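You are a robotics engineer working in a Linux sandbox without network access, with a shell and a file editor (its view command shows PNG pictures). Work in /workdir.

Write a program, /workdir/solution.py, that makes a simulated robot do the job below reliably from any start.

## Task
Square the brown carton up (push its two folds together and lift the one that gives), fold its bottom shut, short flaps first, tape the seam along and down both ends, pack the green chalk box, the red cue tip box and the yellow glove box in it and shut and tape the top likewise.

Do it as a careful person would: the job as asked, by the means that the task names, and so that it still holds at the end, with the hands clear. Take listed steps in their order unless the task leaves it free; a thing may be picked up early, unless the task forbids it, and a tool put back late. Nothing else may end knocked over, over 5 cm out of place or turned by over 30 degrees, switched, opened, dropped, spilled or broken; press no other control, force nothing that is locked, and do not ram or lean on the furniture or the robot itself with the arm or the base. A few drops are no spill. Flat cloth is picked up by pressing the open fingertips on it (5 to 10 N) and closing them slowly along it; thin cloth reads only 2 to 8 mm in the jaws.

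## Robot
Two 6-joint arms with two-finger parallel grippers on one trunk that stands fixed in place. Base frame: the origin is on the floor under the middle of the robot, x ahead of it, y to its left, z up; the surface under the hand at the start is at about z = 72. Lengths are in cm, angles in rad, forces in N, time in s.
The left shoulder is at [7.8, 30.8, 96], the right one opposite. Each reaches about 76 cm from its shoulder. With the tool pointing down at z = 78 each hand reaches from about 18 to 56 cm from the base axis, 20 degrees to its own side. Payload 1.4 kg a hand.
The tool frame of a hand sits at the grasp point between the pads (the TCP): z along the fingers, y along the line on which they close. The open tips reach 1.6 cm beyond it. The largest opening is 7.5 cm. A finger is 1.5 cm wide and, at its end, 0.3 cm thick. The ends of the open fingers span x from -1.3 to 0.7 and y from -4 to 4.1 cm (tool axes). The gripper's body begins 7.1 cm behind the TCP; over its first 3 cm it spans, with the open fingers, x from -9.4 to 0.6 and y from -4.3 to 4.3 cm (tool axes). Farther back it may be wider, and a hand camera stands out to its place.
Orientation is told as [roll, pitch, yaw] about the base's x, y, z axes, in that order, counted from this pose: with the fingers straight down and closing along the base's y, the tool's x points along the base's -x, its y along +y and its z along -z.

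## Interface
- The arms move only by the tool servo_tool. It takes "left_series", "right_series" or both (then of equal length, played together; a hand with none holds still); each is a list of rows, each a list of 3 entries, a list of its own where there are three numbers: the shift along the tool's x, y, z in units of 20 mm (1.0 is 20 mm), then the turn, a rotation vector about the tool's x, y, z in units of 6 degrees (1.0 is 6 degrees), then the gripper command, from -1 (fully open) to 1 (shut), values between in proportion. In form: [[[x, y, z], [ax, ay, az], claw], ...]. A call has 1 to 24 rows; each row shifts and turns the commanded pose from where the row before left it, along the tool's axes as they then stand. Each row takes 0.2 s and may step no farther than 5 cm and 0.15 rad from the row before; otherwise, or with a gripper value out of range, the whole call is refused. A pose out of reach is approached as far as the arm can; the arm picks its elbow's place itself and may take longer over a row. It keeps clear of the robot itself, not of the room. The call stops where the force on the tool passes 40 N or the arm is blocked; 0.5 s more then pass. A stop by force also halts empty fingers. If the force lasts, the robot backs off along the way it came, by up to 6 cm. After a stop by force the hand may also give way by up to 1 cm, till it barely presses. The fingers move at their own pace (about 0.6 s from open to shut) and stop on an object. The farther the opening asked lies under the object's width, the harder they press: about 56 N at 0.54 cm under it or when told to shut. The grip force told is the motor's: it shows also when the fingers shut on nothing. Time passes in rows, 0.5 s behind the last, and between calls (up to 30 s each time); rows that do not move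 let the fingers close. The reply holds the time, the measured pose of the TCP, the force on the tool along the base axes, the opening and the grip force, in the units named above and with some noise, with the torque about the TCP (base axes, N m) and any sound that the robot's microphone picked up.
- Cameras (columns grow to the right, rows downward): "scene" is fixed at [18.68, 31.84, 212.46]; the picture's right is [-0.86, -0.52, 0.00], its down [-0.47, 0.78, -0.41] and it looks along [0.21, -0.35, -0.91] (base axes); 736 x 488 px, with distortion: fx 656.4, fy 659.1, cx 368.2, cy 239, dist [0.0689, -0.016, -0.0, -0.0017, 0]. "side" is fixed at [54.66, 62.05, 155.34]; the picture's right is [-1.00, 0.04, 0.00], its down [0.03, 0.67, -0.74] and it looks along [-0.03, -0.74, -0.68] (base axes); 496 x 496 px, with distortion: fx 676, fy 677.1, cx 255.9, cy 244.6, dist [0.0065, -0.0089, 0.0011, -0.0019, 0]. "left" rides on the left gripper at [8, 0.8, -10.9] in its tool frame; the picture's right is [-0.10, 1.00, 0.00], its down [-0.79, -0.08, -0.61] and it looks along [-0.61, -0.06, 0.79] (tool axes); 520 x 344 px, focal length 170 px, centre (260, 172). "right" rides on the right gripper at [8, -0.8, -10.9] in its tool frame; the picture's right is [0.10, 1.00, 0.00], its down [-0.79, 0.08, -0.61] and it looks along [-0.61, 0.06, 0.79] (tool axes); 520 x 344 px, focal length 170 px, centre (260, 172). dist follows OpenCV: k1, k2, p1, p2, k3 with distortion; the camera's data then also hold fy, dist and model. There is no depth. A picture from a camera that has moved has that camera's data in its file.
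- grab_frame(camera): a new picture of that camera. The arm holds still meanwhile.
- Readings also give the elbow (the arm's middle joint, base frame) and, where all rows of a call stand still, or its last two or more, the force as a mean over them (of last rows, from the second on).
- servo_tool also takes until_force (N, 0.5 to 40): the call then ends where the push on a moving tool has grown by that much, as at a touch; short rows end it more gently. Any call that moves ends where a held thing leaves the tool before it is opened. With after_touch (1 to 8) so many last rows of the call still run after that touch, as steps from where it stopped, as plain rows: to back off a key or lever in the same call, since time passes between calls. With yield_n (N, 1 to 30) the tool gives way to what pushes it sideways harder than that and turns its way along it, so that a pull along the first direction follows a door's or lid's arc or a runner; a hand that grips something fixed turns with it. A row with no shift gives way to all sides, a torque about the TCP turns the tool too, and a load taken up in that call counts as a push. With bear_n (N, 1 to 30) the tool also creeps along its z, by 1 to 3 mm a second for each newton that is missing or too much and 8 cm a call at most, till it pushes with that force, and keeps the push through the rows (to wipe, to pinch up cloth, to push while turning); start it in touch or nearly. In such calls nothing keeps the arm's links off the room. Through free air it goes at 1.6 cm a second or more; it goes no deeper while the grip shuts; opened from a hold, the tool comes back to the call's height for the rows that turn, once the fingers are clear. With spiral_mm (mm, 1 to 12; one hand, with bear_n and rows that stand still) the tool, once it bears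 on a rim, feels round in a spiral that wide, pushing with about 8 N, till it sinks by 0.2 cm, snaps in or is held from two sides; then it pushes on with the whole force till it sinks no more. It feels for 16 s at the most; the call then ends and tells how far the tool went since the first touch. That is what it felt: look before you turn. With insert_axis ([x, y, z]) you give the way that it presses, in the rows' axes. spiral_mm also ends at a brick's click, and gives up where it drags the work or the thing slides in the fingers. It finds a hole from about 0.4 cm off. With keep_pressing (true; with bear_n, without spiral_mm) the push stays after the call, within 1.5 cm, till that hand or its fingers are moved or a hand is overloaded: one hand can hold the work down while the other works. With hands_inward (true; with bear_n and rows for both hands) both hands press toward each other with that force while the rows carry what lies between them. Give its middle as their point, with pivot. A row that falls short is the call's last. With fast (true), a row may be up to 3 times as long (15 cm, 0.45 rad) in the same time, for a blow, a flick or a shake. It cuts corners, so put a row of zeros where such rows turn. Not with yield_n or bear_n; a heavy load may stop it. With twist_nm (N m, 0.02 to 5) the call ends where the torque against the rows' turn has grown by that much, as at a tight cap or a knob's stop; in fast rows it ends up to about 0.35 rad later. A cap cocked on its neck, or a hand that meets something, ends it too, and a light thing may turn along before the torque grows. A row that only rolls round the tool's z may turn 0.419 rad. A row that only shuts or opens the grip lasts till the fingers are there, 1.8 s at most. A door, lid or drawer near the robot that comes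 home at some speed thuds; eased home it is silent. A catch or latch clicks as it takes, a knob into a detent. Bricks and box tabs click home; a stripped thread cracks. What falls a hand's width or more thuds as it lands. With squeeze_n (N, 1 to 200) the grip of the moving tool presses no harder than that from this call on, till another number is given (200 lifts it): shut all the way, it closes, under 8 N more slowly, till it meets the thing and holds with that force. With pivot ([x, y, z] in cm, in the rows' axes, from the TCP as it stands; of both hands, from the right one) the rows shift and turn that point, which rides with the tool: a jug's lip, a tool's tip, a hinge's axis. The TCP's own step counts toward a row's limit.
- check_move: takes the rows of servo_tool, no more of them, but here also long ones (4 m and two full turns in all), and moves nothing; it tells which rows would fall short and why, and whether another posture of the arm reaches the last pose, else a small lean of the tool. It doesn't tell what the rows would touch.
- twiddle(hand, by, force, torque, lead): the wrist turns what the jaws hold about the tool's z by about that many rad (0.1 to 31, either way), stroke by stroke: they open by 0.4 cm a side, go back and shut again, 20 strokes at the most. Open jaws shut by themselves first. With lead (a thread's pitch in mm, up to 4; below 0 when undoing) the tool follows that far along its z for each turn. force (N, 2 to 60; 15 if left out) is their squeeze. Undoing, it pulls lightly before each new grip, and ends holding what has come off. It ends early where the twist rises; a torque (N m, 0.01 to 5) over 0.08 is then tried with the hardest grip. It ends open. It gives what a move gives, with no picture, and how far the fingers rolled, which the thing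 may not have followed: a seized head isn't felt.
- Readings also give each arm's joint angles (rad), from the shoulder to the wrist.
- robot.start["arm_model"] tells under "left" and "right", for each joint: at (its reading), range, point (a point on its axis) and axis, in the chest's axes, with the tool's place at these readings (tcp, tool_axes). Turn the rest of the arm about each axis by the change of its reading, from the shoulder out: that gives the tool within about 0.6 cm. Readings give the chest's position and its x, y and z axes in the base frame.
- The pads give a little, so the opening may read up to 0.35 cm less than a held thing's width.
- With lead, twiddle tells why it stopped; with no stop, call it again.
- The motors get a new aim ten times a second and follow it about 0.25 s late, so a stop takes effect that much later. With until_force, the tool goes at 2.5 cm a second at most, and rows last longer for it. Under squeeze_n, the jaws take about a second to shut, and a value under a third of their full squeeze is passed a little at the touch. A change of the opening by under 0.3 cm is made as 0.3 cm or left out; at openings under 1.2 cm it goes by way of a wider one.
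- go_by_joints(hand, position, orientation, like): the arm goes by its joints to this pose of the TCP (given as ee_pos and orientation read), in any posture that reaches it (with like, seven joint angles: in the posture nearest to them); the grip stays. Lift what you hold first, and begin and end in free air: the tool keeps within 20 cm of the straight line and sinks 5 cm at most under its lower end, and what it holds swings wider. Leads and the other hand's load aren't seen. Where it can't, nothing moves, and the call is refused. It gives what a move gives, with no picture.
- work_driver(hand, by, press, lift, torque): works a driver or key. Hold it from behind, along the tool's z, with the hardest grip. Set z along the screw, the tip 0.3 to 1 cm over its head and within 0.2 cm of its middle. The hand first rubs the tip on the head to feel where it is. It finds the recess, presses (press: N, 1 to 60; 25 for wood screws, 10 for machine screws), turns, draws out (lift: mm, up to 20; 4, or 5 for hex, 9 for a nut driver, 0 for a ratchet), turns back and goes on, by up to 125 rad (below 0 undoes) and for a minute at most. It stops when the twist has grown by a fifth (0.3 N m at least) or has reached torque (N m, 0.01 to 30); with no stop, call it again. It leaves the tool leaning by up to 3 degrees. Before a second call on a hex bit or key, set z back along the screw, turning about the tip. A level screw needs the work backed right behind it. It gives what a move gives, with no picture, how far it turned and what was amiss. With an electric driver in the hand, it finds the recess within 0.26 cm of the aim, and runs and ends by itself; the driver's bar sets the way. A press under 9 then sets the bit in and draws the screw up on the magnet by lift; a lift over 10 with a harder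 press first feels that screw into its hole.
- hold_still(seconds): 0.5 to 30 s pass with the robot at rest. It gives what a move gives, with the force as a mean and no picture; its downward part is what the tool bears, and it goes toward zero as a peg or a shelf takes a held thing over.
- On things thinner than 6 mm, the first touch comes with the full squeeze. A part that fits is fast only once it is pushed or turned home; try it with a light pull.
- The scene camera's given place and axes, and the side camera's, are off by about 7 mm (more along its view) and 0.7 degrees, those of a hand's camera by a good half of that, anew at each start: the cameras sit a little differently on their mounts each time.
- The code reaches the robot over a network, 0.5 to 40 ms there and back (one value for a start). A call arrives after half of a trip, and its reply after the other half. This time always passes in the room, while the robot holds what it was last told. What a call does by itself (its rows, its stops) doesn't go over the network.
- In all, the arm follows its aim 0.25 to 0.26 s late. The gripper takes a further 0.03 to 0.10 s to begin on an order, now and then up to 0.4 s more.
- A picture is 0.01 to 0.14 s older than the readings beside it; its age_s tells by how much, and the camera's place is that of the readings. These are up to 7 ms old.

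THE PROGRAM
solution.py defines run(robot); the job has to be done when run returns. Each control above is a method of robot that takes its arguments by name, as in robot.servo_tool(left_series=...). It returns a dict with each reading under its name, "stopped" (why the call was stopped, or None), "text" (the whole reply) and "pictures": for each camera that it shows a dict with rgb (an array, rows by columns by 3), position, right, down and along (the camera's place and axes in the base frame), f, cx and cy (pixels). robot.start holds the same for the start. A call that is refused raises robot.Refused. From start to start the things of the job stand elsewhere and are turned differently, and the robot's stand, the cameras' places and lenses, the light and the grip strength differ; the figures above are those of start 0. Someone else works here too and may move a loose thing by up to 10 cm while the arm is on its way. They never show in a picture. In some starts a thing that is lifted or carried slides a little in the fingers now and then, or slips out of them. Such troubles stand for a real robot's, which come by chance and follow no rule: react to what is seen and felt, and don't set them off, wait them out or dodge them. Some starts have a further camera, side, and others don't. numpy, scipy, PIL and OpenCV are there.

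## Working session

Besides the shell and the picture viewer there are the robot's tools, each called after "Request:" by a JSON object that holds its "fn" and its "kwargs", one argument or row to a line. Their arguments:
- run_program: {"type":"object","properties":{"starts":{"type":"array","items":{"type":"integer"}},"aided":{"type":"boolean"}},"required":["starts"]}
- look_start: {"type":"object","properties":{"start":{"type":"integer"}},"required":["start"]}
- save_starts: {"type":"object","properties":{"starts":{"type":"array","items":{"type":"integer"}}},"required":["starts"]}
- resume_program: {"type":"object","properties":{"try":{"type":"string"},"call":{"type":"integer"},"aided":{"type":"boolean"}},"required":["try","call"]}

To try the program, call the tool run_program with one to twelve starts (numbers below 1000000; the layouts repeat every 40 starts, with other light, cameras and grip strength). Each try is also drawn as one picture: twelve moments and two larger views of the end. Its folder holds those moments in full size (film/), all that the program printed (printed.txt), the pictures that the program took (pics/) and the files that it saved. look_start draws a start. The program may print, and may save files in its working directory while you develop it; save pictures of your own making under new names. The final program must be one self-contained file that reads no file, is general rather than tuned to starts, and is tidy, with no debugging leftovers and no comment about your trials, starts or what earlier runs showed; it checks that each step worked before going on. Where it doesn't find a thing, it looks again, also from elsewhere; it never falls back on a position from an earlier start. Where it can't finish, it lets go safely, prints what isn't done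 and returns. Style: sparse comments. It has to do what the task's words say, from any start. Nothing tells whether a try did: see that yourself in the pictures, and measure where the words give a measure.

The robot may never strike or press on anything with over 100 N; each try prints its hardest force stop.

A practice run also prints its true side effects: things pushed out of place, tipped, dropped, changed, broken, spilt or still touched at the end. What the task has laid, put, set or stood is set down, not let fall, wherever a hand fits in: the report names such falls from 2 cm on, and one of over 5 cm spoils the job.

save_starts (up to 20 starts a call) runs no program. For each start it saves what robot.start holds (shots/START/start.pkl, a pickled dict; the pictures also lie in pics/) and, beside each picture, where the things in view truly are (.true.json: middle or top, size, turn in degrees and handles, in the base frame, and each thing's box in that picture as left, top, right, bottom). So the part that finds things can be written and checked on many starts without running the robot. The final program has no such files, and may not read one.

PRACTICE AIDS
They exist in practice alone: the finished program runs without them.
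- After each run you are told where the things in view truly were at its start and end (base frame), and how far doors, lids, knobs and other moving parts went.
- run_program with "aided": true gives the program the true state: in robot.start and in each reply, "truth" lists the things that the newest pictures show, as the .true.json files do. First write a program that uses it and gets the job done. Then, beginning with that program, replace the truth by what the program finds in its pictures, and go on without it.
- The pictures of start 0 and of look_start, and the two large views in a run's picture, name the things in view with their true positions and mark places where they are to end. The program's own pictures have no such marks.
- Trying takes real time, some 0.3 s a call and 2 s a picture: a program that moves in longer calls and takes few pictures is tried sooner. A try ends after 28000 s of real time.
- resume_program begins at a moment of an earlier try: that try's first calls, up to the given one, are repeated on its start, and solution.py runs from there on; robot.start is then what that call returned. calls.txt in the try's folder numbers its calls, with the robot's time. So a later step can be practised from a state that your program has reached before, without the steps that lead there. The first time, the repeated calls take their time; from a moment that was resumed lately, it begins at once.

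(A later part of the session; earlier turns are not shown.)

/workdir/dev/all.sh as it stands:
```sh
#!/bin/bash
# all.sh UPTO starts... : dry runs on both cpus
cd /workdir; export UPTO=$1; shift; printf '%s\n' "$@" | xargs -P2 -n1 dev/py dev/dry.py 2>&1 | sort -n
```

```bash
cd /workdir; (time dev/all.sh 99 0 2 3 4 6 7) > /tmp/dry_a.txt 2>&1 &
cat src/b_arm.py
```

```text
# ---------------------------------------------------------------- motion

Way = namedtuple('Way', 'p R opening force at', defaults=(None,) * 5)
Load = namedtuple('Load', 'weight centre balls thing origin', defaults=(None, None))
EMPTY = Load(0, 0 * Z, NOTHING)
MOST_LEAD = .49


class Arms:
    """Moves the hands in true coordinates, allowing for joint offsets, friction, loads and pushes."""

    def __init__(self, robot):
        self.robot, self.read, self.heard = robot, dict(robot.start), ''
        self.load = {h: EMPTY for h in HANDS}
        self.opening = {h: self.read[h + '_opening'] for h in HANDS}
        self.sent, self.aim, self.drag, self.wrench, self.unsure = {}, {}, {}, {}, {}
        for h in HANDS:
            self.reset(h)

    def angles(self, h):
        return np.delete(self.read[h + '_joint angles'], 2) + OFFSET[h]

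    def reset(self, h):
        self.sent[h], self.aim[h] = self.angles(h) - OFFSET[h], self.angles(h)
        self.drag[h], self.wrench[h], self.unsure[h] = np.zeros(6), np.zeros(6), True

    def correct(self, h, offset, shift):
        self.aim[h] = self.aim[h] + offset
        OFFSET[h], SHIFT[h] = OFFSET[h] + offset, SHIFT[h] + shift

    def pose(self, h):
        return chain(h, self.angles(h))[:2]

    def goal(self, h):
        return chain(h, self.aim[h])[:2]

    def hull(self, h):
        return hull(chain(h, self.angles(h)), self.width(h), self.load[h].balls)

    def width(self, h):
        return self.read[h + '_opening']

    def give(self, h, direction):
        """How far (cm) a newton bends the arm in a direction."""
        c = chain(h, self.aim[h])
        return (chain(h, self.aim[h] + spring(h, c, direction)).P - c.P) @ direction

    def carrying(self, *hands):
        return any(self.load[h].weight for h in hands)

    def note(self, reply):
        self.read.update({k: v for k, v in reply.items() if k != 'pictures'})
        self.heard += reply.get('heard') or ''

    def wait(self, seconds):
        self.note(self.robot.hold_still(seconds=seconds))

    def lead(self, h, Q, opening, wrenches):
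        """The joint commands under which the arm comes to the true angles Q and exerts the wrenches."""
        c, load, drags = chain(h, Q), self.load[h], []
        for step in np.diff(np.vstack([self.aim[h], Q]), axis=0):
            drags.append(np.clip((drags[-1] if drags else self.drag[h]) + step / (.3 * DEG), -1, 1))
        weight = load.weight * Z
        free = Q + lag(c, np.array(drags), load.weight)
        free += spring(h, c, weight + 0 * c.P, np.cross(c.R @ load.centre / 100, weight))
        push = spring(h, c, wrenches[:, :3], wrenches[:, 3:])
        push /= np.maximum(norm(push, axis=1, keepdims=True) / MOST_LEAD, 1)
        tries = limited(h, free + np.linspace(1, 0, 11)[:, None, None] * push, .01)
        allowed = guard(h, tries, opening) > 0
        allowed[-1] = True
        return tries[allowed.argmax(0), np.arange(len(Q))] - OFFSET[h], drags[-1]

    def play(self, tracks, leeway=3, **options):
        """Run tracks of (true joint angles, opening, wrench), one a hand; rows may fall a little short."""
        tracks = {h: [np.array(column) for column in zip(*track)] for h, track in tracks.items()}
        led, needs = {}, []
        for h, (Q, openings, wrenches) in tracks.items():
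            commands, self.drag[h] = self.lead(h, Q, openings.max(), wrenches)
            led[h] = np.vstack([self.sent[h], commands])
            c = chain(h, led[h])
            needs += [norm(np.diff(c.P, axis=0), axis=1) / 4.5,
                      norm(rotvec(np.swapaxes(c.R[:-1], 1, 2) @ c.R[1:]), axis=1) / .135]
        parts = np.maximum(np.ceil(np.max(needs, 0)), 1).astype(int)
        steps = [(i, (k + 1) / n) for i, n in enumerate(parts) for k in range(n)]
        for first in range(0, len(steps), 24):
            batch, rows, sent = steps[first:first + 24], {}, {}
            for h, (_, openings, _) in tracks.items():
                sent[h] = np.array([self.sent[h]] + [led[h][i] * (1 - u) + led[h][i + 1] * u for i, u in batch])
                c = chain(h, sent[h])
                back = np.swapaxes(c.R[:-1], 1, 2)
                shifts = (back @ np.diff(c.P, axis=0)[..., None])[..., 0] / 2
                turns = rotvec(back @ c.R[1:]) / (6 * DEG)
                rows[h + '_series'] = [[s.tolist(), t.tolist(), float(np.clip(1 - openings[i] / 3.75, -1, 1))]
                                       for s, t, (i, _) in zip(shifts, turns, batch)]
            try:
                reply = self.robot.servo_tool(**rows, **options)
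            except self.robot.Refused as refusal:
                raise Trouble(str(refusal))
            self.note(reply)
            why = reply['stopped'] or next((f'{key}: {reply[key]}' for key in reply if 'out of reach' in key), '')
            row = re.search(r'row (\d+)', why)
            done = min(int(row[1]), len(batch)) if row else len(batch)
            end = batch[done - 1][0]
            for h, (Q, openings, wrenches) in tracks.items():
                self.sent[h], self.aim[h] = sent[h][done], Q[end]
                self.opening[h], self.wrench[h] = openings[end], wrenches[end]
                if reply['stopped'] and f'({OTHER[h]} hand)' not in why:
                    self.reset(h)
                elif why:
                    self.sent[h], self.unsure[h] = sent[h][done - 1:done + 1].mean(0), True
            short = re.search(r'short by ([\d.]+) cm', why)
            lacking = float(short[1]) + .2 if short else 1 if 'left the tool' in why and not self.carrying(*tracks) else np.inf
            if lacking < min(leeway, 1.5):
                rest = {h: list(zip(*track))[min(end + bool(short), len(track[0]) - 1):] for h, track in tracks.items()}
                return self.play(rest, leeway - lacking, **options) if end + bool(short) < len(parts) else None
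            if why:
                raise Trouble(why)

    def move(self, step=2.5, swing=.09, rows=1, squeeze=None, **hands):
        """Lead hands in straight lines through ways; what a way leaves out stays as it is."""
        hands = {h: [ways] if isinstance(ways, Way) else ways for h, ways in hands.items()}
        now = {h: (*self.goal(h), self.opening[h], self.wrench[h]) for h in hands}
        tracks = {h: [] for h in hands}
        for i in range(max(map(len, hands.values()))):
            then, count = {}, rows
            for h, ways in hands.items():
                way = ways[i] if i < len(ways) else Way()
                p, R, opening = (old if new is None else new for old, new in zip(now[h], way[:3]))
                wrench = now[h][3]
                if way.force is not None:
                    wrench = np.r_[way.force, np.cross(0 * Z if way.at is None else way.at - p, way.force) / 100]
                then[h] = p, R, opening, wrench
                count = max(count, norm(p - now[h][0]) / step, norm(rotvec(now[h][1].T @ R)) / swing,
                            norm((wrench - now[h][3])[:3]) / 1.5, norm((wrench - now[h][3])[3:]) / .3)
            count = int(np.ceil(count - 1e-6))
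            u = np.arange(1, count + 1)[:, None] / count
            for h in hands:
                (p0, R0, _, w0), (p1, R1, opening, w1) = now[h], then[h]
                Q = joints(h, p0 + (p1 - p0) * u, R0 @ Rotation.from_rotvec(rotvec(R0.T @ R1) * u).as_matrix())[0]
                if norm(chain(h, Q[-1]).P - p1) > 3 or slack(h, Q).min() < -.15:
                    raise Trouble(f'the {h} hand cannot reach')
                tracks[h] += [(limited(h, q), opening, w0 + (w1 - w0) * k) for q, k in zip(Q, u)]
            now = then
        self.play(tracks, **({} if squeeze is None else {'squeeze_n': squeeze}))

    def grip(self, h, opening, squeeze=200):
        self.move(rows=4 if opening else 7, squeeze=squeeze, **{h: Way(opening=opening)})

    def withdraw(self, h):
        """Draw a hand back or up, whichever there is room for."""
        p, R = self.goal(h)
        shifts = np.array([2 * Z - 5 * R[:, 2], -5 * R[:, 2], 5 * Z, 4 * Z + 3 * X, 4 * Z - 3 * X, 3 * Z, Z - 2 * R[:, 2]])
        Q, margin = joints(h, p + shifts, np.broadcast_to(R, (len(shifts), 3, 3)))
        body = hull(chain(h, Q), self.width(h), self.load[h].balls)
        spare = np.min([10 * margin, guard(h, Q, self.width(h)), apart(body, self.hull(OTHER[h])) - .5], 0)
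        if spare.max() > 0:
            self.move(step=1.5, **{h: Way(p + shifts[(spare > 0).argmax()], force=0 * Z)})

    def let_go(self):
        """Ease off, open hands that carry nothing, and draw back."""
        with suppress(Trouble):
            self.move(rows=4, **{h: Way(*self.pose(h), force=0 * Z) for h in HANDS})
        for h in HANDS:
            if not self.carrying(h) and self.width(h) < 7:
                with suppress(Trouble):
                    self.grip(h, min(self.width(h) + 3.5, 7.5))
            with suppress(Trouble):
                self.withdraw(h)

    def settle(self, h):
        """Name the commanded pose anew: it is lost at a stop, and drifts when rows fall short by too little to be told."""
        if self.unsure[h]:
            self.reset(h)
        c = chain(h, self.sent[h])
        try:
            self.note(self.robot.go_by_joints(
                hand=h, position=(c.P - SHIFT[h]).tolist(), like=np.insert(self.sent[h], 2, 0).tolist(),
                orientation=Rotation.from_matrix(c.R * [-1, 1, -1]).as_euler('xyz').tolist()))
            self.unsure[h] = False
        except self.robot.Refused:
            pass

    def glide(self, **routes):
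        """Follow routes of joint angles through free air; hands given together arrive together."""
        fine, count = {}, 1
        for h, route in routes.items():
            if self.unsure[h]:
                self.settle(h)
            points = np.vstack([self.aim[h]] + list(route))
            Q = np.vstack([np.linspace(a, b, 20) for a, b in zip(points, points[1:])])
            c = chain(h, Q)
            pace = np.max([norm(np.diff(c.P, axis=0), axis=1) / 3.6, abs(np.diff(Q, axis=0)).max(1) / .11,
                           norm(rotvec(np.swapaxes(c.R[:-1], 1, 2) @ c.R[1:]), axis=1) / .11], 0)
            fine[h] = Q, np.r_[0, np.cumsum(pace + 1e-9)] * (1.25 if self.load[h].weight else 1)
            count = max(count, int(np.ceil(fine[h][1][-1])))
        u = np.r_[np.arange(1, count) / count, 1 - .35 / count, 1]
        self.play({h: [(q, self.opening[h], np.zeros(6)) for q in np.transpose([np.interp(u * t[-1], t, j) for j in Q.T])]
                   for h, (Q, t) in fine.items()})
        for h in routes:
            if norm(self.pose(h)[0] - self.goal(h)[0]) > .75:
                self.settle(h)

    def route(self, h, goal, blocks, other, opening, seed):
        """Joint angles that lead to the goal, and by how much they lack the room that is wanted."""
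        rng, start, held, weights = np.random.default_rng(seed), self.aim[h], self.load[h].balls, vec(1.5, 1.5, 1.2, .8, .8, .4)
        blocks = list(blocks) + [TOP]

        def clear(Q):
            c = chain(h, Q)
            body = np.concatenate([skin(c, opening, held), links(c)], -2)
            return np.stack([room(body, blocks), np.minimum(guard(h, Q, opening), room(body, [PLATE])) + 1,
                             apart(hull(c, opening, held), other) - 1.2], -1)

        ends = clear(np.array([start, goal])) - .3

        def lack(Q):
            eased = [e + 5 * norm((Q - q) * weights, axis=-1)[..., None] for e, q in zip(ends, (start, goal))]
            return np.maximum(np.minimum(3, np.minimum(*eased)) - clear(Q), 0).max(-1)

        plain, drawn = [start, goal], []
        for q, far in ((start, goal), (goal, start)):
            c = chain(h, q)
            shifts = np.vstack([vec([8, 0], [16, 0], [24, 0], [2, -6], [6, -11]) @ [Z, c.R[:, 2]], rng.uniform(.2, 1, (120, 1)) * (
                5 * rng.normal(size=(120, 3)) + rng.uniform([0, -12], [20, 0], (120, 2)) @ [Z, c.R[:, 2]])])
            near = joints(h, c.P + shifts, np.broadcast_to(c.R, (125, 3, 3)))[0]
            plain.append(limited(h, near[:5], .02))
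            drawn.append(near[5:] + (far - q) * rng.uniform(0, .6, (120, 6)) * (rng.random((120, 1)) < .5))
        between = start + (goal - start) * rng.random((160, 6)) + rng.normal(size=(160, 6)) * [.25, .2, .3, .3, .25, .2]
        drawn = limited(h, np.vstack(drawn + [between - rng.random((160, 1)) * [0, .5, .2, 0, 0, 0]]), .08)
        nodes = np.vstack(plain + [drawn[np.argsort(lack(drawn) + .01 * rng.random(len(drawn)))[:40 + 35 * seed]]])
        length = norm((nodes[:, None] - nodes) * weights, axis=-1)
        lacks, checked, best = 0 * length, set(), (np.inf, None, None)
        for attempt in range(120):
            if attempt == 1:
                u = np.linspace(0, 1, 12)[1:, None, None, None] ** 2
                lacks[:2] = np.maximum(lacks[:2], lack(nodes[:2, None] * (1 - u) + nodes * u).max(0))
                lacks[:, :2] = lacks[:2].T
            if attempt == 12:
                i, j = np.triu_indices(len(nodes))
                lacks[i, j] = lacks[j, i] = np.maximum(lacks[i, j], lack((nodes[i] + nodes[j]) / 2))
            before, path = dijkstra(length + .1 + 4 * lacks, indices=1, return_predecessors=True)[1], [0]
            while path[-1] != 1:
                path.append(before[path[-1]])
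            edges = list(zip(path, path[1:]))
            fresh = set(edges) - checked
            for i, j in fresh:
                lacks[i, j] = lacks[j, i] = lack(np.linspace(nodes[i], nodes[j], int(length[i, j] * 16) + 3)).max()
            checked |= fresh
            total = sum(length[e] + .1 + 4 * lacks[e] for e in edges)
            if total < best[0]:
                best = total, nodes[path[1:]], max(lacks[e] for e in edges)
            if not fresh or total < length[0, 1] + .2:
                break
        return best[1:]

    def travel(self, h, goal, blocks, opening=None):
        """Go through free air to a way, or to joint angles."""
        if isinstance(goal, Way):
            opening, (goal, margin) = goal.opening, joints(h, goal.p, goal.R)
            if margin < -.03:
                raise Trouble(f'the {h} hand cannot reach')
        opening = self.opening[h] if opening is None else opening
        for seed in range(3):
            route, lack = self.route(h, limited(h, goal), blocks, self.hull(OTHER[h]), max(opening, self.width(h)), seed)
            if lack < 1.6 + .4 * seed:
                self.opening[h] = opening
                try:
                    return self.glide(**{h: route})
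                except Trouble as trouble:
                    if 'out of reach' not in str(trouble):
                        raise
        raise NoWay(f'the {h} hand finds no free way')
```

```bash
cd /workdir; grep -n "^def \|^class " src/f_steps.py; sed -n '/^def packing/,$p' src/f_steps.py; cat src/d_fit.py
```

```text
10:def lone(options, ready, act):
14:def better(plans):
18:def dragging(carton, goal, blocks):
43:def near_fold(carton, angle):
48:def strength(h, P, R, push):
53:def shoved(carton):
57:def squaring(flat, blocks, higher=0, squeeze=32):
131:def on_end_wall(carton, R, angle, gap):
138:def overfolding(carton, blocks):
169:def carry(arms, h, ways):
181:def standing_up(carton, goal, blocks, safe):
221:def shifting(carton, goal, blocks, safe):
257:def bend(arms, h, carton, k, at, first=0, backed=True):
275:def spreading(carton, blocks):
297:def over_end(carton, k, R, aside, angle, opening=7.5, gap=.2):
308:def folding_shorts(carton, blocks):
361:def folding_long(carton, k, blocks):
410:def taping(carton, blocks, slip=None):
492:def taking(gun, blocks):
511:def press_and_drag(arms, h, p, shift, force=7):
520:def astray(gun, poses, goal, blocks):
526:def nudging(gun, goal, blocks):
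551:def hauling(gun, goal, blocks):
574:def on_axle(carton, blocks, path, result):
620:def rolling(carton, blocks):
626:def hoisting(carton, goal, blocks):
635:def sliding(box, goal, blocks):
653:def grasps(box, flip, lean, offset):
659:def picking(options, h, box, p, R, then):
674:def lifting(box, goal, blocks):
691:def packing(carton, box, blocks):
def packing(carton, box, blocks):
    """A hand takes a box up so that it can lower it into the carton."""
    u, v, (aside, floor), plans = carton.side(0)[0], carton.side(2)[0], SLOTS[box.paint], []
    choices = (((-40, -30, -20, -10, 0, 10), (-2.5, 0, 2.5), (-2.4, -1.2, 0, 1.2, 2.4), (0, .5, 1)) if aside
               else ((-5, 0, 10), (2.9, 3.5), (0,), (0, 1)))
    flip, way, lean, offset, along, slant = combinations((1, -1), (1, -1), *choices)
    b, down = way[:, None] * (u if aside else v), tilted(-Z, np.sign(aside) * v, 10 if aside else 0)
    (grasp, G), R = grasps(box, flip, lean, offset), frame(tilted(down, b, lean), x=b)
    centre = apply(np.swapaxes(G, 1, 2), box.at + box.height / 2 * Z - grasp)
    slot = carton.at + aside * v + along[:, None] * u + (floor + box.height / 2 + (.9 if aside else .5)) * Z + .3 * b * (not aside)
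    rise = down / down[2] - (slant * np.tan(lean * DEG))[:, None] * b
    heights = np.linspace(0, 19 - floor, 6)
    P = [slot + k * rise - apply(R, centre) for k in heights]
    corners = np.stack([slot + k * rise + end * box.size[0] / 2 * b for k in heights[:-1] for end in (1, -1)], 1)
    cost = (abs(lean) / 30 + abs(offset) / 8 + abs(along) / 5
            + 30 * np.maximum((1 if aside else .4) - distance(corners, carton.blocks()[:8]).min(1), 0))
    walls = blocks + carton.blocks()[:8]
    for h in HANDS:
        options = rate(h, [Stage(grasp + up * Z, G, walls, 7.5) for up in (5, 0)]
                       + [Stage(p, R, walls, box.size[1]) for p in P], cost, 1)
        i = options.index[0]
        plans.append(picking(options, h, box, grasp[i], G[i], [[Way(p[i], R[i]) for p in P[::-1]]]))
    return better(plans)

# ---------------------------------------------------------------- finding things

# Hue (degrees), its tolerance and half the usual saturation.
PAINTS = {'brown': (44.5, 10.5, .19), 'yellow': (22, 12, .2), 'red': (85, 11, .25), 'green': (-63, 22, .14),
          'tape': (40, 12, .5)}
GRID = np.stack(np.meshgrid(np.arange(-5., 95), np.arange(-75., 55), [TABLE], indexing='ij'), -1)[:, :, 0]


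class Sight:
    """What the pixels of a view speak for: from -1 (against) to 1 (for), and 0 where something is in the way."""

    def __init__(self, view, white, loads=True):
        self.view, self.maps, hulls = view, {}, []
        for h, (angles, width, held) in view.arms.items():
            c = chain(h, angles + OFFSET[h])
            body = skin(c, width, held if loads else NOTHING)
            hulls += ([body[norm(body[:, :3] - view.C, axis=1) > 6] + [0, 0, 0, .25], links(c)] if h == view.camera
                      else [body + [0, 0, 0, .6], hull(c)])
        hulls, blocks = np.vstack(hulls), [grown(b, .4) for b in TRUNK]
        rows, columns = view.rgb.shape[:2]
        pixels = np.stack(np.meshgrid(np.arange(1.5, columns, 4), np.arange(1.5, rows, 4)), -1)
        self.rays = (view.rays(pixels.reshape(-1, 2)) @ view.A.T).reshape(*pixels.shape[:2], 3)
        away = hulls[:, :3] - view.C
        far = norm(away, axis=1)
        wide = np.sqrt(np.maximum(1 - ((hulls[:, 3] + .015 * far) / far) ** 2, 0))
        self.hidden = (self.rays @ unit(away[wide > 0]).T > wide[wide > 0]).any(-1) | (self.depth(blocks) < np.inf)
        r, g, b = np.moveaxis(cv2.GaussianBlur(view.rgb.astype(np.float32), (0, 0), .6) / np.float32(unit(white) * 3 ** .5), -1, 0)
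        self.level = (r + g + b) / 3
        self.hue, self.strength = np.arctan2(r - g, g - b) / DEG, np.hypot(r - g, g - b) / (self.level + 10)
        middle = self.depth([block(vec(36, -5, TABLE), 18 * X, 28 * Y, .1 * Z)]) < np.inf
        plain = self.level[self.shown(self.hidden | ~middle) & (self.strength < .08)]
        self.level /= np.percentile(plain, 75) if len(plain) > 200 else white.mean()

    def depth(self, blocks):
        found = np.full(self.rays.shape[:2], np.inf)
        for b in blocks:
            dual = np.linalg.inv(b[1:])
            start, pace = (self.view.C - b[0]) @ dual, self.rays @ dual + 1e-9
            enter, leave = ((-np.sign(pace) - start) / pace).max(-1), ((np.sign(pace) - start) / pace).min(-1)
            found = np.where(np.maximum(enter, 0) < leave, np.minimum(found, enter), found)
        return found

    def shown(self, hidden):
        return cv2.resize(np.float32(hidden), self.level.shape[::-1]) < .3

    def shows(self, point, radius):
        """How well the surroundings of a point are seen."""
        spots = np.int32(self.view.project(point + radius * heading(np.arange(0, 360, 30))) // 4)
        within = ((spots >= 0) & (spots < self.hidden.shape[::-1])).all(1)
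        free = ~self.hidden[spots[within, 1], spots[within, 0]]
        return free.sum() * self.view.f[0] / (norm(point - self.view.C) + 20) * (self.view.A[:, 2] @ (point - self.view.C) > 0)

    def likeness(self, paint):
        if paint == 'table':
            return np.minimum(2 - self.strength / .07, (self.level - .52) / .1)
        if paint == 'dark':
            return (.5 - self.level) / .12
        if paint == 'roll':
            return np.max([self.likeness('tape'), self.likeness('red'), np.minimum(self.likeness('brown'), 0)], 0)
        hue, tolerance, half = PAINTS[paint]
        value = np.minimum(2 * self.strength / half - 2, (tolerance - abs(self.hue - hue)) / 3)
        label = np.minimum(np.maximum(self.level - 1.1, .4 - self.level) / .1 - 1, 0)
        return np.where(self.strength < .2, np.maximum(value, label), value) if paint in BOXES else value

    def map(self, paint, blocks=(), far=1e3):
        """Blocks nearer than `far` hide what is sought; those behind it may look like it, and so count less."""
        if paint not in self.maps:
            self.maps[paint] = np.clip(self.likeness(paint), -1, 1).astype(np.float32)
        depth = self.depth(blocks)
        votes = self.maps[paint] * self.shown(self.hidden | (depth < far))
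        return np.where(self.shown(depth < np.inf), votes, np.minimum(votes, .3 * votes))


def heat(sights, paint, height, blocks=()):
    """The mean vote of the sights over the table's grid, at a height above it."""
    total, count = 0, .5
    for sight in sights:
        where = np.float32(sight.view.project(GRID + height * Z))
        vote = cv2.remap(sight.map(paint, blocks), where, None, cv2.INTER_LINEAR)
        total, count = total + vote, count + (vote != 0)
    return np.float32(total / count)


def peak(votes, size):
    return GRID[np.unravel_index(cv2.blur(votes, (size, size)).argmax(), votes.shape)]


Fit = namedtuple('Fit', 'x fill seen score')


def fit(sights, shape, guess, spread, blocks=(), rounds=22, count=50):
    """The numbers x for which shape(x), convex polygons by paint, best covers that paint in the sights.

    Also gives the balance of the votes inside the outline, and in how many views' worth it is seen."""
    rng, guess, spread = np.random.default_rng(0), vec(*guess), vec(*spread)
    first = shape(guess[None])
    middle, layers = np.mean([polygons[0].mean((0, 1)) for polygons in first.values()], 0), []
    for sight in sights:
        far = norm(middle - sight.view.C)
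        if (middle - sight.view.C) @ sight.view.A[:, 2] > .4 * far:
            layers += [(sight.view, paint, sight.map(paint, blocks, far), far / sight.view.f[0]) for paint in first]

    def cover(corners, votes):
        low = np.clip(corners.min((0, 1)) // 16, 0, votes.shape[::-1])
        part = votes[low[1]:max(corners[..., 1].max() // 16 + 2, 0), low[0]:max(corners[..., 0].max() // 16 + 2, 0)]
        mask = np.zeros(part.shape, np.uint8)
        for polygon in np.int32(corners - 16 * low) if part.size else ():
            cv2.fillConvexPoly(mask, polygon, 1, cv2.LINE_8, 4)
        return part[mask.view(bool)]

    mean, cov = guess, np.diag(spread ** 2)
    for k in range(rounds):
        tries = mean + rng.normal(size=(count * (3 if k < 2 else 1), len(mean))) @ np.linalg.cholesky(cov).T
        drawn, score = shape(tries), -.3 * (((tries - guess) / spread) ** 2).sum(1)
        for view, paint, votes, scale in layers:
            score += [cover(corners, votes).sum() * scale * .2 for corners in np.int32(16 * view.project(drawn[paint]))]
        best = tries[np.argsort(-score)[:count // 5]]
        step, mean = best - mean, best.mean(0)
        cov = .45 * cov + .55 * (.3 * step.T @ step / len(best) + .7 * np.cov(best.T)) + 1e-6 * np.diag(spread ** 2)
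    drawn, total, shown, seen = shape(mean[None]), 0, 1e-6, 0
    for view, paint, votes, scale in layers:
        corners = view.project(drawn[paint][0])
        inside = cover(np.int32(16 * corners), votes)
        total, shown = total + np.sign(inside).sum() * scale, shown + np.count_nonzero(inside) * scale
        seen += np.count_nonzero(inside) / max(cv2.contourArea(cv2.convexHull(np.float32(corners.reshape(-1, 2)))), 1)
    return Fit(mean, total / shown, seen / len(first), score.max())


def posed(x, points):
    """Points of a thing whose first three numbers are its x, y and turn."""
    R = spin(2, x[:, 2] * DEG)
    return np.c_[x[:, :2], np.full(len(x), TABLE)][:, None, None] + points @ np.swapaxes(R, 1, 2)[:, None]


def faces(middle, size):
    corners = SIGNS[:, 1:] * size / 2 + middle
    return corners[[[1, 3, 7, 5], [0, 1, 3, 2], [4, 5, 7, 6], [0, 1, 5, 4], [2, 3, 7, 6]]]


def disc(middle, radius):
    """A level disc as four-cornered pieces."""
    rim = middle + radius * heading(np.arange(18) * 20)
    return rim[[[i, i + 1, 16 - i, 17 - i] for i in range(8)]]


BOXES = {'green': vec(10.5, 5.4, 2.8), 'red': vec(9, 5, 3), 'yellow': vec(12, 5.6, 3.4)}


def table_corner(sights):
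    """The table's near left corner, and the direction that leads away from its front edge."""
    votes = np.max([heat(sights, paint, 0) for paint in ('table', 'brown', 'green', 'yellow')], 0)
    near = (norm(GRID[..., :2] - [42, 8], axis=-1) < 36) & (GRID[..., 0] > 16)
    cells, votes = GRID[near], votes[near]

    def loss(x):
        inside = (cells - [x[0], x[1], TABLE]) @ np.array([heading(x[2]), heading(x[2] - 90)]).T
        return -votes @ (1 + np.tanh(inside)).prod(1)

    x = min((minimize(loss, [45, y, -45], method='Powell') for y in (10, 25)), key=lambda found: found.fun).x
    return vec(x[0], x[1], TABLE), heading(x[2])


def leaflet(points):
    """The blocks of the tent-shaped leaflet, from the spots on its face."""
    points = points[(points[:, 2] > TABLE + 5) & (points[:, 2] < TABLE + 27) & (norm(points[:, :2], axis=1) < 110)]
    best = 0, None, None
    for angle in np.arange(-90, 0, .5):
        foot = points @ heading(angle) - .364 * (points[:, 2] - TABLE)
        counts, edges = np.histogram(foot, 400, (0, 100))
        counts = np.convolve(counts, np.ones(5), 'same')
        best = max(best, (counts.max(), angle, abs(foot - edges[counts.argmax()]) < .9), key=lambda b: b[0])
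    if best[0] < 100:
        return []
    away, along, face = heading(best[1]), heading(best[1] + 90), points[best[2]]
    middle = (np.median(face @ away - .364 * (face[:, 2] - TABLE)) * away + TABLE * Z
              + np.percentile(face @ along, [1.5, 98.5]).mean() * along)
    slope = 13.25 * Z + 4.82 * away
    back = 4 * unit(np.cross(slope, along)) * np.sign(np.cross(slope, along) @ away)
    return [block(middle + slope + back, 22 * along, slope, back), block(middle + 15 * away + 13.25 * Z, 22 * along, 5 * away, 13.25 * Z)]
```

```bash
cd /workdir; cat src/e_things.py; cat dev/tail.py
```

```text
# ---------------------------------------------------------------- the things on the table

class Thing:
    """Something whose numbers x begin with its place and turn on the table."""
    turns, ahead, floor = (0, -22, 22), 0, 0

    def __init__(self, x):
        self.x = vec(*x)

    @property
    def at(self):
        return vec(self.x[0], self.x[1], TABLE)

    @property
    def axes(self):
        return spin(2, self.x[2] * DEG)

    def but(self, values, first=0):
        """A copy with some of the numbers changed."""
        other = copy.copy(self)
        other.x = np.r_[self.x[:first], values, self.x[first + np.size(values):]]
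        return other

    def blocks(self):
        return [b @ self.axes.T + [self.at, 0 * Z, 0 * Z, 0 * Z] for b in self.parts()]

    def outline(self, x=None):
        """Points that cover its foot, for any number of poses."""
        x = self.x if x is None else x
        return place(x[..., :1] * X + x[..., 1:2] * Y + (TABLE + 1) * Z, spin(2, x[..., 2] * DEG), self.rim())

    def rim(self):
        corners = np.vstack([SIGNS @ b for b in self.parts()])
        low, high = corners.min(0), corners.max(0)
        xs, ys = (np.linspace(a, b, int((b - a) / 2.5) + 2) for a, b in zip(low[:2], high[:2]))
        return np.vstack([np.transpose(combinations(*grid, [0])) for grid in (
            (xs, ys[[0, -1]]), (xs[[0, -1]], ys[1:-1]), (xs[2:-1:2], ys[2:-1:2]))])

    def meeting(self, poses, blocks, margin=1):
        """How much more than now its foot reaches into the blocks, at the worst pose of each way."""
        worst = np.max([intrusion(self.outline(x), blocks, margin) for x in poses], 0)
        return np.maximum(worst - intrusion(self.outline(), blocks, margin), 0)

    def toward(self, goals, count):
        return [self.x[:3] + u * (goals[..., :3] - self.x[:3]) for u in np.arange(1, count + 1) / count]

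    def carried(self, start, p, R):
        """Its pose on the table under a hand that took it at the start."""
        Q = R @ start.R.T
        return vec(*(p + Q @ (self.at - start.p))[:2], bearing(Q @ self.axes[:, 0]))

    def gap(self, x):
        """How far (cm) its ends lie from where they would be at x."""
        return norm(self.outline() - self.outline(x), axis=-1).max(-1)


class Box(Thing):
    spread, turns, across, least, pressure = (1, 1, 12), (0, 45, 90, 135), 5, .25, 7

    def __init__(self, paint):
        super().__init__([0, 0, 0])
        self.name, self.paint, self.size = paint + ' box', paint, BOXES[paint]
        self.height = self.size[2]

    def parts(self):
        return [block((self.floor + self.height / 2) * Z, *np.diag(self.size / 2))]

    def shape(self, x):
        return {self.paint: posed(x, faces((self.floor + self.height / 2) * Z, self.size))}


def drum(middle, radius, height):
    """The top and the side of an upright cylinder as four-cornered pieces."""
    rim = middle + radius * heading(np.arange(0, 361, 40))
    return np.concatenate([disc(middle, radius), np.stack([rim[:-1], rim[1:], rim[1:] - height * Z, rim[:-1] - height * Z], 1)])


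ROLLER = vec(10.4, -5.9, 3)
STRIP = vec([[4.1, 3.5, .6], [4.1, 3.5, 5.3], [11.3, -5.1, 5.3], [11.3, -5.1, .6]])
GUN_PAINTS = {'roll': np.concatenate([drum(5.4 * Z, 5.45, 4.9), STRIP]), 'dark': drum(ROLLER + 2.6 * Z, 1.3, 5.2),
              'red': np.concatenate([disc(5.45 * Z, 3.75), faces(vec(-13, -2.6, 2.9), vec(12, 1.9, 2.8))])}


class Gun(Thing):
    """It lies on its side; its axes start under the roll's middle, with x toward the nose."""
    name, paint, spread, height, across, least = 'tape gun', 'roll', (1, 1, 5), 4, 10, .25
    turns = 0, -12, 12, -24, 24

    @staticmethod
    def middle(x):
        return x[..., :2] + (spin(2, x[..., 2] * DEG) @ vec(-3.7, -.9, 0))[..., :2]

    def near(self, x, far, turned):
        return norm(self.middle(self.x) - self.middle(x)) < far and abs(self.x[2] - x[2]) < turned

    def parts(self):
        return [block(2.8 * Z, 5.4 * heading(a), 3.1 * heading(a + 90), 2.8 * Z) for a in (0, 60, 120)] + [
            block(vec(7.4, -4.9, 2.9), 4.2 * X, 2.2 * Y, 2.9 * Z),
            block(vec(7, -1.4, 2.9), 5.6 * heading(-50), heading(40), 2.9 * Z), block(vec(-12.2, -2.6, 2.2), 6.9 * X, Y, 2.2 * Z)]

    def rim(self):
        return np.vstack([5.4 * heading(np.arange(0, 360, 30)), np.linspace([-6, -2.6, 0], [-19.1, -2.6, 0], 5),
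                          vec([0, 0, 0], [4.3, -6.5, 0], [7.8, -7, 0], [11.6, -7, 0], [11.6, -4.5, 0], [8.9, -2.3, 0], [6.5, .6, 0])])

    def shape(self, x):
        return {paint: posed(x, pieces) for paint, pieces in GUN_PAINTS.items()}


class Carton(Thing):
    """Made of sheets, each given by its middle and two half edges."""
    name, paint, least, upright, taped = 'carton', 'brown', .55, False, False

    def parts(self):
        return [block(m, a, b, .2 * unit(np.cross(a, b))) for m, a, b in zip(*(s[0] for s in self.sheets(self.x[None])))]

    def shape(self, x):
        m, a, b = self.sheets(x)
        return {'brown': posed(x, np.stack([m - a - b, m + a - b, m + a + b, m - a + b], -2))}


class Lying(Carton):
    """On its front wall, whose middle is its place; x[3] is how far its end walls have risen."""
    spread, height, across, ahead = (1, 1, 3, 2), .8, 22, 7.5

    def tipped(self):
        return Standing([*self.x[:3], 0, 0, 0, 0, 0])

    def sheets(self, x):
        rise = tilted(X, Z, x[:, 3])
        end = (11 + .3 * rise[:, 2:]) * X
        ring = np.stack([.8 * Z - end, -end, end, end + 15 * rise + .8 * Z, 15 * rise + .8 * Z - end, .8 * Z - end], 1)
        return (ring[:, 1:] + ring[:, :-1]) / 2, np.diff(ring, axis=1) / 2, np.broadcast_to(12.55 * Y, (len(x), 5, 3))


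class Standing(Carton):
    """x[3] is its skew, and x[4:] are the angles of its upper flaps: the short ones, then the long ones.

    Only a long flap that is half shut shows well in its outline; the others are known from what the hands have done."""
    height, across = 8, 16

    @property
    def spread(self):
        return np.r_[1, 1, 4, 3, .01, .01, np.where((self.x[6:] > 8) & (self.x[6:] < 89), 10, .01)]

    @property
    def taped(self):
        return self.x[6:].min() > 89

    def __init__(self, x, upright=False):
        super().__init__(x)
        self.upright, self.top = upright, 10.7 if upright else 18.1

    def sheets(self, x):
        long, short = np.broadcast_to(11.3 * X, (len(x), 3)), 7.7 * heading(x[:, 3] - 90)
        out, along = np.stack([long, -long, short, -short], 1), np.stack([short, -short, -long, long], 1)
        flap, wall = 3.75 * tilted(Z, unit(np.cross(along, Z)), x[:, 4:]), 0 * out + self.top / 2 * Z
        hinge = out * [.98, .97, 1] + (self.top - vec(.7, .7, .3, .3))[:, None] * Z
        found = [(out + wall, along, wall), (hinge + flap, .96 * along, flap)]
        if self.upright:
            found.append((0 * out[:, :1] + .6 * Z, long[:, None], short[:, None]))
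        return [np.concatenate(column, 1) for column in zip(*found)]

    def rim(self):
        return Thing.rim(self.but([0, 90, 90, 90, 90], 3))

    def tipped(self):
        return Toppled([*(self.at + 8.7 * self.axes[:, 0])[:2], self.x[2]])

    def side(self, k):
        """The outward direction of wall k, and the middle of its flap's crease."""
        d = heading(self.x[2] + (0, 180, -90, 90)[k])
        return d, self.at + (11.1 * d + (self.top - .8) * Z if k < 2 else 7.4 * d + (self.top - .4) * Z)

    def on_flap(self, k, angle, radius, gap):
        """A point over the outer face of flap k, and that face's direction."""
        d, crease = self.side(k)
        face = tilted(d, Z, angle)
        return crease + radius * tilted(Z, -d, angle) + gap * face, face


class Toppled(Carton):
    """On an end wall, open toward its x."""
    spread, height, across = (1, 1, 4), 11, 16

    def tipped(self):
        return Standing([*(self.at - 8.4 * self.axes[:, 0])[:2], self.x[2], 0, 0, 0, 0, 0], True)

    def sheets(self, x):
        m, a, b = (s[..., ::-1] for s in self.tipped().sheets(np.zeros((len(x), 8))))
        return m + [-9.1, 0, 11.4], a, b


# ================================================================ dev tail: trace, truth comparison, checkpoints
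import pickle,time,os,glob,traceback
np.set_printoptions(precision=1,suppress=True,linewidth=200)
GL=globals()
def fm(x): return '['+' '.join('%.1f'%v for v in np.ravel(x))+']'
class Logged:
    def __init__(s,r):
        s.r=r; s.start=r.start; s.Refused=r.Refused; s.n=0; s.t=r.start.get('t',0); s.f=open('log.pkl','wb'); s.tr=open('trace.txt','w'); s.T={}; s.see(r.start); s.shots=[]
    def say(s,*a): print('%4d %5.0f'%(s.n,s.t),*a,file=s.tr,flush=True)
    def see(s,r):
        t=r.get('truth') or []
        for o in (t['things'] if isinstance(t,dict) else t): s.T[o['name']]=dict(o,call=s.n)
    def dump(s,*a): pickle.dump(a,s.f); s.f.flush()
    def __getattr__(s,name):
        def call(**k):
            r=getattr(s.r,name)(**k); s.n+=1; s.see(r); s.t=r.get('t',s.t)
            s.dump(s.n,name,k,{a:b for a,b in r.items() if a not in('pictures','truth','text')})
            odd=[(key,v) for key,v in r.items() if 'out of reach' in key or key in('stopped','heard') and v]
            if odd: s.say('     !',str(odd)[:260])
            return r
        return call
def true_x(thing,T):
    if isinstance(thing,Box):
        o=[v for k,v in T.items() if k.startswith(thing.paint) and k.endswith('box') and k.split()[1] in('chalk','cue','glove')][0]
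        return vec(*o['centre'][:2],thing.x[2]+wrap(o['yaw']-thing.x[2],180)),'z%.1f tilt%d'%(o['centre'][2]-72,o['tilt']),o['call']
    if isinstance(thing,Gun):
        g=T['red tape gun']; return vec(*(vec(*g['centre'])+spin(2,g['yaw']*DEG)@[3.75,.85,0])[:2],g['yaw']),'z%.1f tilt%d'%(g['centre'][2]-72,g['tilt']),g['call']
    f,b=T['brown carton'],T['brown carton back wall']; now=180-b['now']
    if isinstance(thing,Lying): return vec(*f['centre'][:2],f['yaw'],now),'tilt%d'%f['tilt'],min(f['call'],b['call'])
    if isinstance(thing,Toppled):
        m=(vec(*f['centre'])+b['centre'])/2; w=vec(*f['centre'])-b['centre']; yaw=thing.x[2]+wrap(bearing(w)+90-thing.x[2],180)
        return vec(*m[:2],yaw),'z%.1f tilt%d'%(m[2]-72,f['tilt']),min(f['call'],b['call'])
    m=(vec(*f['centre'])+b['centre'])/2; phi=thing.x[2]+wrap(f['yaw']-thing.x[2],180); w=vec(*f['centre'])-b['centre']; w*=np.sign(w@heading(phi-90)); a=[np.nan]*4
    for k,o in T.items():
        if k.endswith(('top' if thing.upright else 'bottom')+' flap'):
            d=vec(*o['pivot'])-m
            a[(0 if d@heading(phi)>0 else 1) if k.split()[2] in('left','right') else (2 if d@heading(phi-90)>0 else 3)]=o['now']
    return vec(*m[:2],phi,wrap(bearing(w)-phi+90),*a),'z%.1f tilt%d'%(m[2]-72,f['tilt']),min(f['call'],b['call'])
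def versus(L,thing):
    try: x,more,call=true_x(thing,L.T); return 'err %s %s%s'%(fm(thing.x-x),more,' (old %d)'%call if call<L.n-3 else '')
    except Exception as e: return ''
class Saver(pickle.Pickler):
    def persistent_id(s,o):
        if isinstance(o,type) and GL.get(o.__name__) is o and o.__module__==Job.__module__: return o.__name__
        if isinstance(o,Logged): return 'robot'
class Loader(pickle.Unpickler):
    def persistent_load(s,k): return s.robot if k=='robot' else GL[k]
def instrument(L,job):
    def wrapm(cls,name,f): old=getattr(cls,name); setattr(cls,name,lambda *a,**k:f(old,*a,**k))
    def shoot(old,e,cam):
        v=old(e,cam); v.n=L.n; L.dump(L.n,'view',dict(v.__dict__,rgb=cv2.imencode('.png',v.rgb)[1]),None); return v
    wrapm(Eyes,'shoot',shoot)
    def play(old,a,*x,**k):
        try: return old(a,*x,**k)
        finally: L.dump(L.n,'state',{h:(a.aim[h],a.sent[h],a.drag[h],a.wrench[h],a.angles(h),a.load[h].weight) for h in x[0]},None)
    wrapm(Arms,'play',play)
    fits=[]; oldfit=GL['fit']
    def newfit(*a,**k): r=oldfit(*a,**k); fits.append(r); return r
    GL['fit']=newfit
    def glance(old,b,thing,*a,**k):
        fits.clear(); before=thing.x.copy(); t=time.process_time(); r=old(b,thing,*a,**k)
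        L.say('  see',thing.name,'None' if r is None else 'off%.1f'%r,fm(thing.x),versus(L,thing),*('f%.2f/%.1f'%(f.fill,f.seen) for f in (fits if len(fits)<3 else [fits[0],fits[-1]])),'cpu%.1f'%(time.process_time()-t))
        L.dump(L.n,'glance',dict(cls=type(thing).__name__,d=dict(thing.__dict__),before=before,args=a,blocks=b.blocks(thing),white=b.white,T=L.T,OFFSET=dict(OFFSET),SHIFT=dict(SHIFT)),r); return r
    wrapm(Bench,'glance',glance)
    def find(old,b,thing,*a):
        fits.clear(); r=old(b,thing,*a); L.say('  find',thing.name,fm(thing.x),versus(L,thing),'f%.2f/%.1f'%fits[-1][1:3] if fits else ''); return r
    wrapm(Bench,'find',find)
    def identify(old,b,*s):
        of=GL['fit']; seen=[]
        def f2(si,shape,x,sp,*a,**k):
            r=of(si,shape,x,sp,*a,**k)
            if sp[0]==3: L.say('  hyp',type(shape.__self__).__name__,fm(r.x),'f%.2f/%.1f s%.0f'%r[1:])
            return r
        GL['fit']=f2
        try: return old(b,*s)
        finally: GL['fit']=of
    wrapm(Bench,'identify',identify)
    def perform(old,j,thing,planner):
        def p():
            t=time.process_time(); plan=planner(); name=plan.act.__qualname__.split('.')[0]; L.say(' plan',name,*plan.ready,'room%.1f cpu%.1f'%(plan.room,time.process_time()-t))
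            def act(arms): L.say(' ACT',name); r=plan.act(arms); L.say(' done',name); return r
            act.__qualname__=name; return plan._replace(act=act)
        return old(j,thing,p)
    wrapm(Job,'perform',perform)
    def until(old,j,done,act,*a,**k):
        def act2():
            L.mark()
            try: return act()
            except Trouble as e: L.say(' TROUBLE',e,'@',' < '.join('%s:%d'%(f.name,f.lineno) for f in traceback.extract_tb(e.__traceback__)[::-1] if f.name not in('<lambda>','act2'))[:150]); raise
        return old(j,done,act2,*a,**k)
    wrapm(Job,'until',until)
    def mark():
        with open('ck%04d.pkl'%L.n,'wb') as f: Saver(f).dump(dict(job=job,step=L.step,n=L.n,t=L.t,T=L.T,OFFSET=dict(OFFSET),SHIFT=dict(SHIFT)))
    L.mark=mark
def run(robot):
    L=Logged(robot); L.step=0
    if robot.start.get('t',0)>1:
        def same(f):
            u=Loader(open(f,'rb')); u.robot=L; d=u.load(); return d if abs(d['t']-robot.start['t'])<.3 else None
        d=next(filter(None,map(same,sorted(glob.glob('/workdir/runs/%s_start%s/ck*.pkl'%(RESUME,os.getcwd().split('start')[-1]))))))
        job=d['job']; L.step=d['step']; L.n=d['n']; L.T={**d['T'],**L.T}; OFFSET.update(d['OFFSET']); SHIFT.update(d['SHIFT'])
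    else: job=Job(L)
    instrument(L,job); steps=job.steps(); GL['L']=L
    for i,(name,step) in list(enumerate(steps))[L.step:UPTO]:
        L.step=i; L.say('STEP',i,name); L.mark()
        try: step()
        except Trouble as e:
            L.say('STOPPED',e); print('STOPPED',name,':',str(e)[:150],'t%.0f'%L.t); job.arms.let_go(); return
        except Exception:
            L.say('CRASH',traceback.format_exc()); print('CRASH',name,traceback.format_exc()[-300:]); return
        if i==0: L.say('  corner',fm(job.bench.corner),fm([bearing(job.bench.inward[0])]),'offsets',*(fm(OFFSET[h]/DEG) for h in HANDS),'fixed',len(job.bench.fixed))
    L.step+=1; L.mark(); L.say('END'); print('END t%.0f'%L.t)
```

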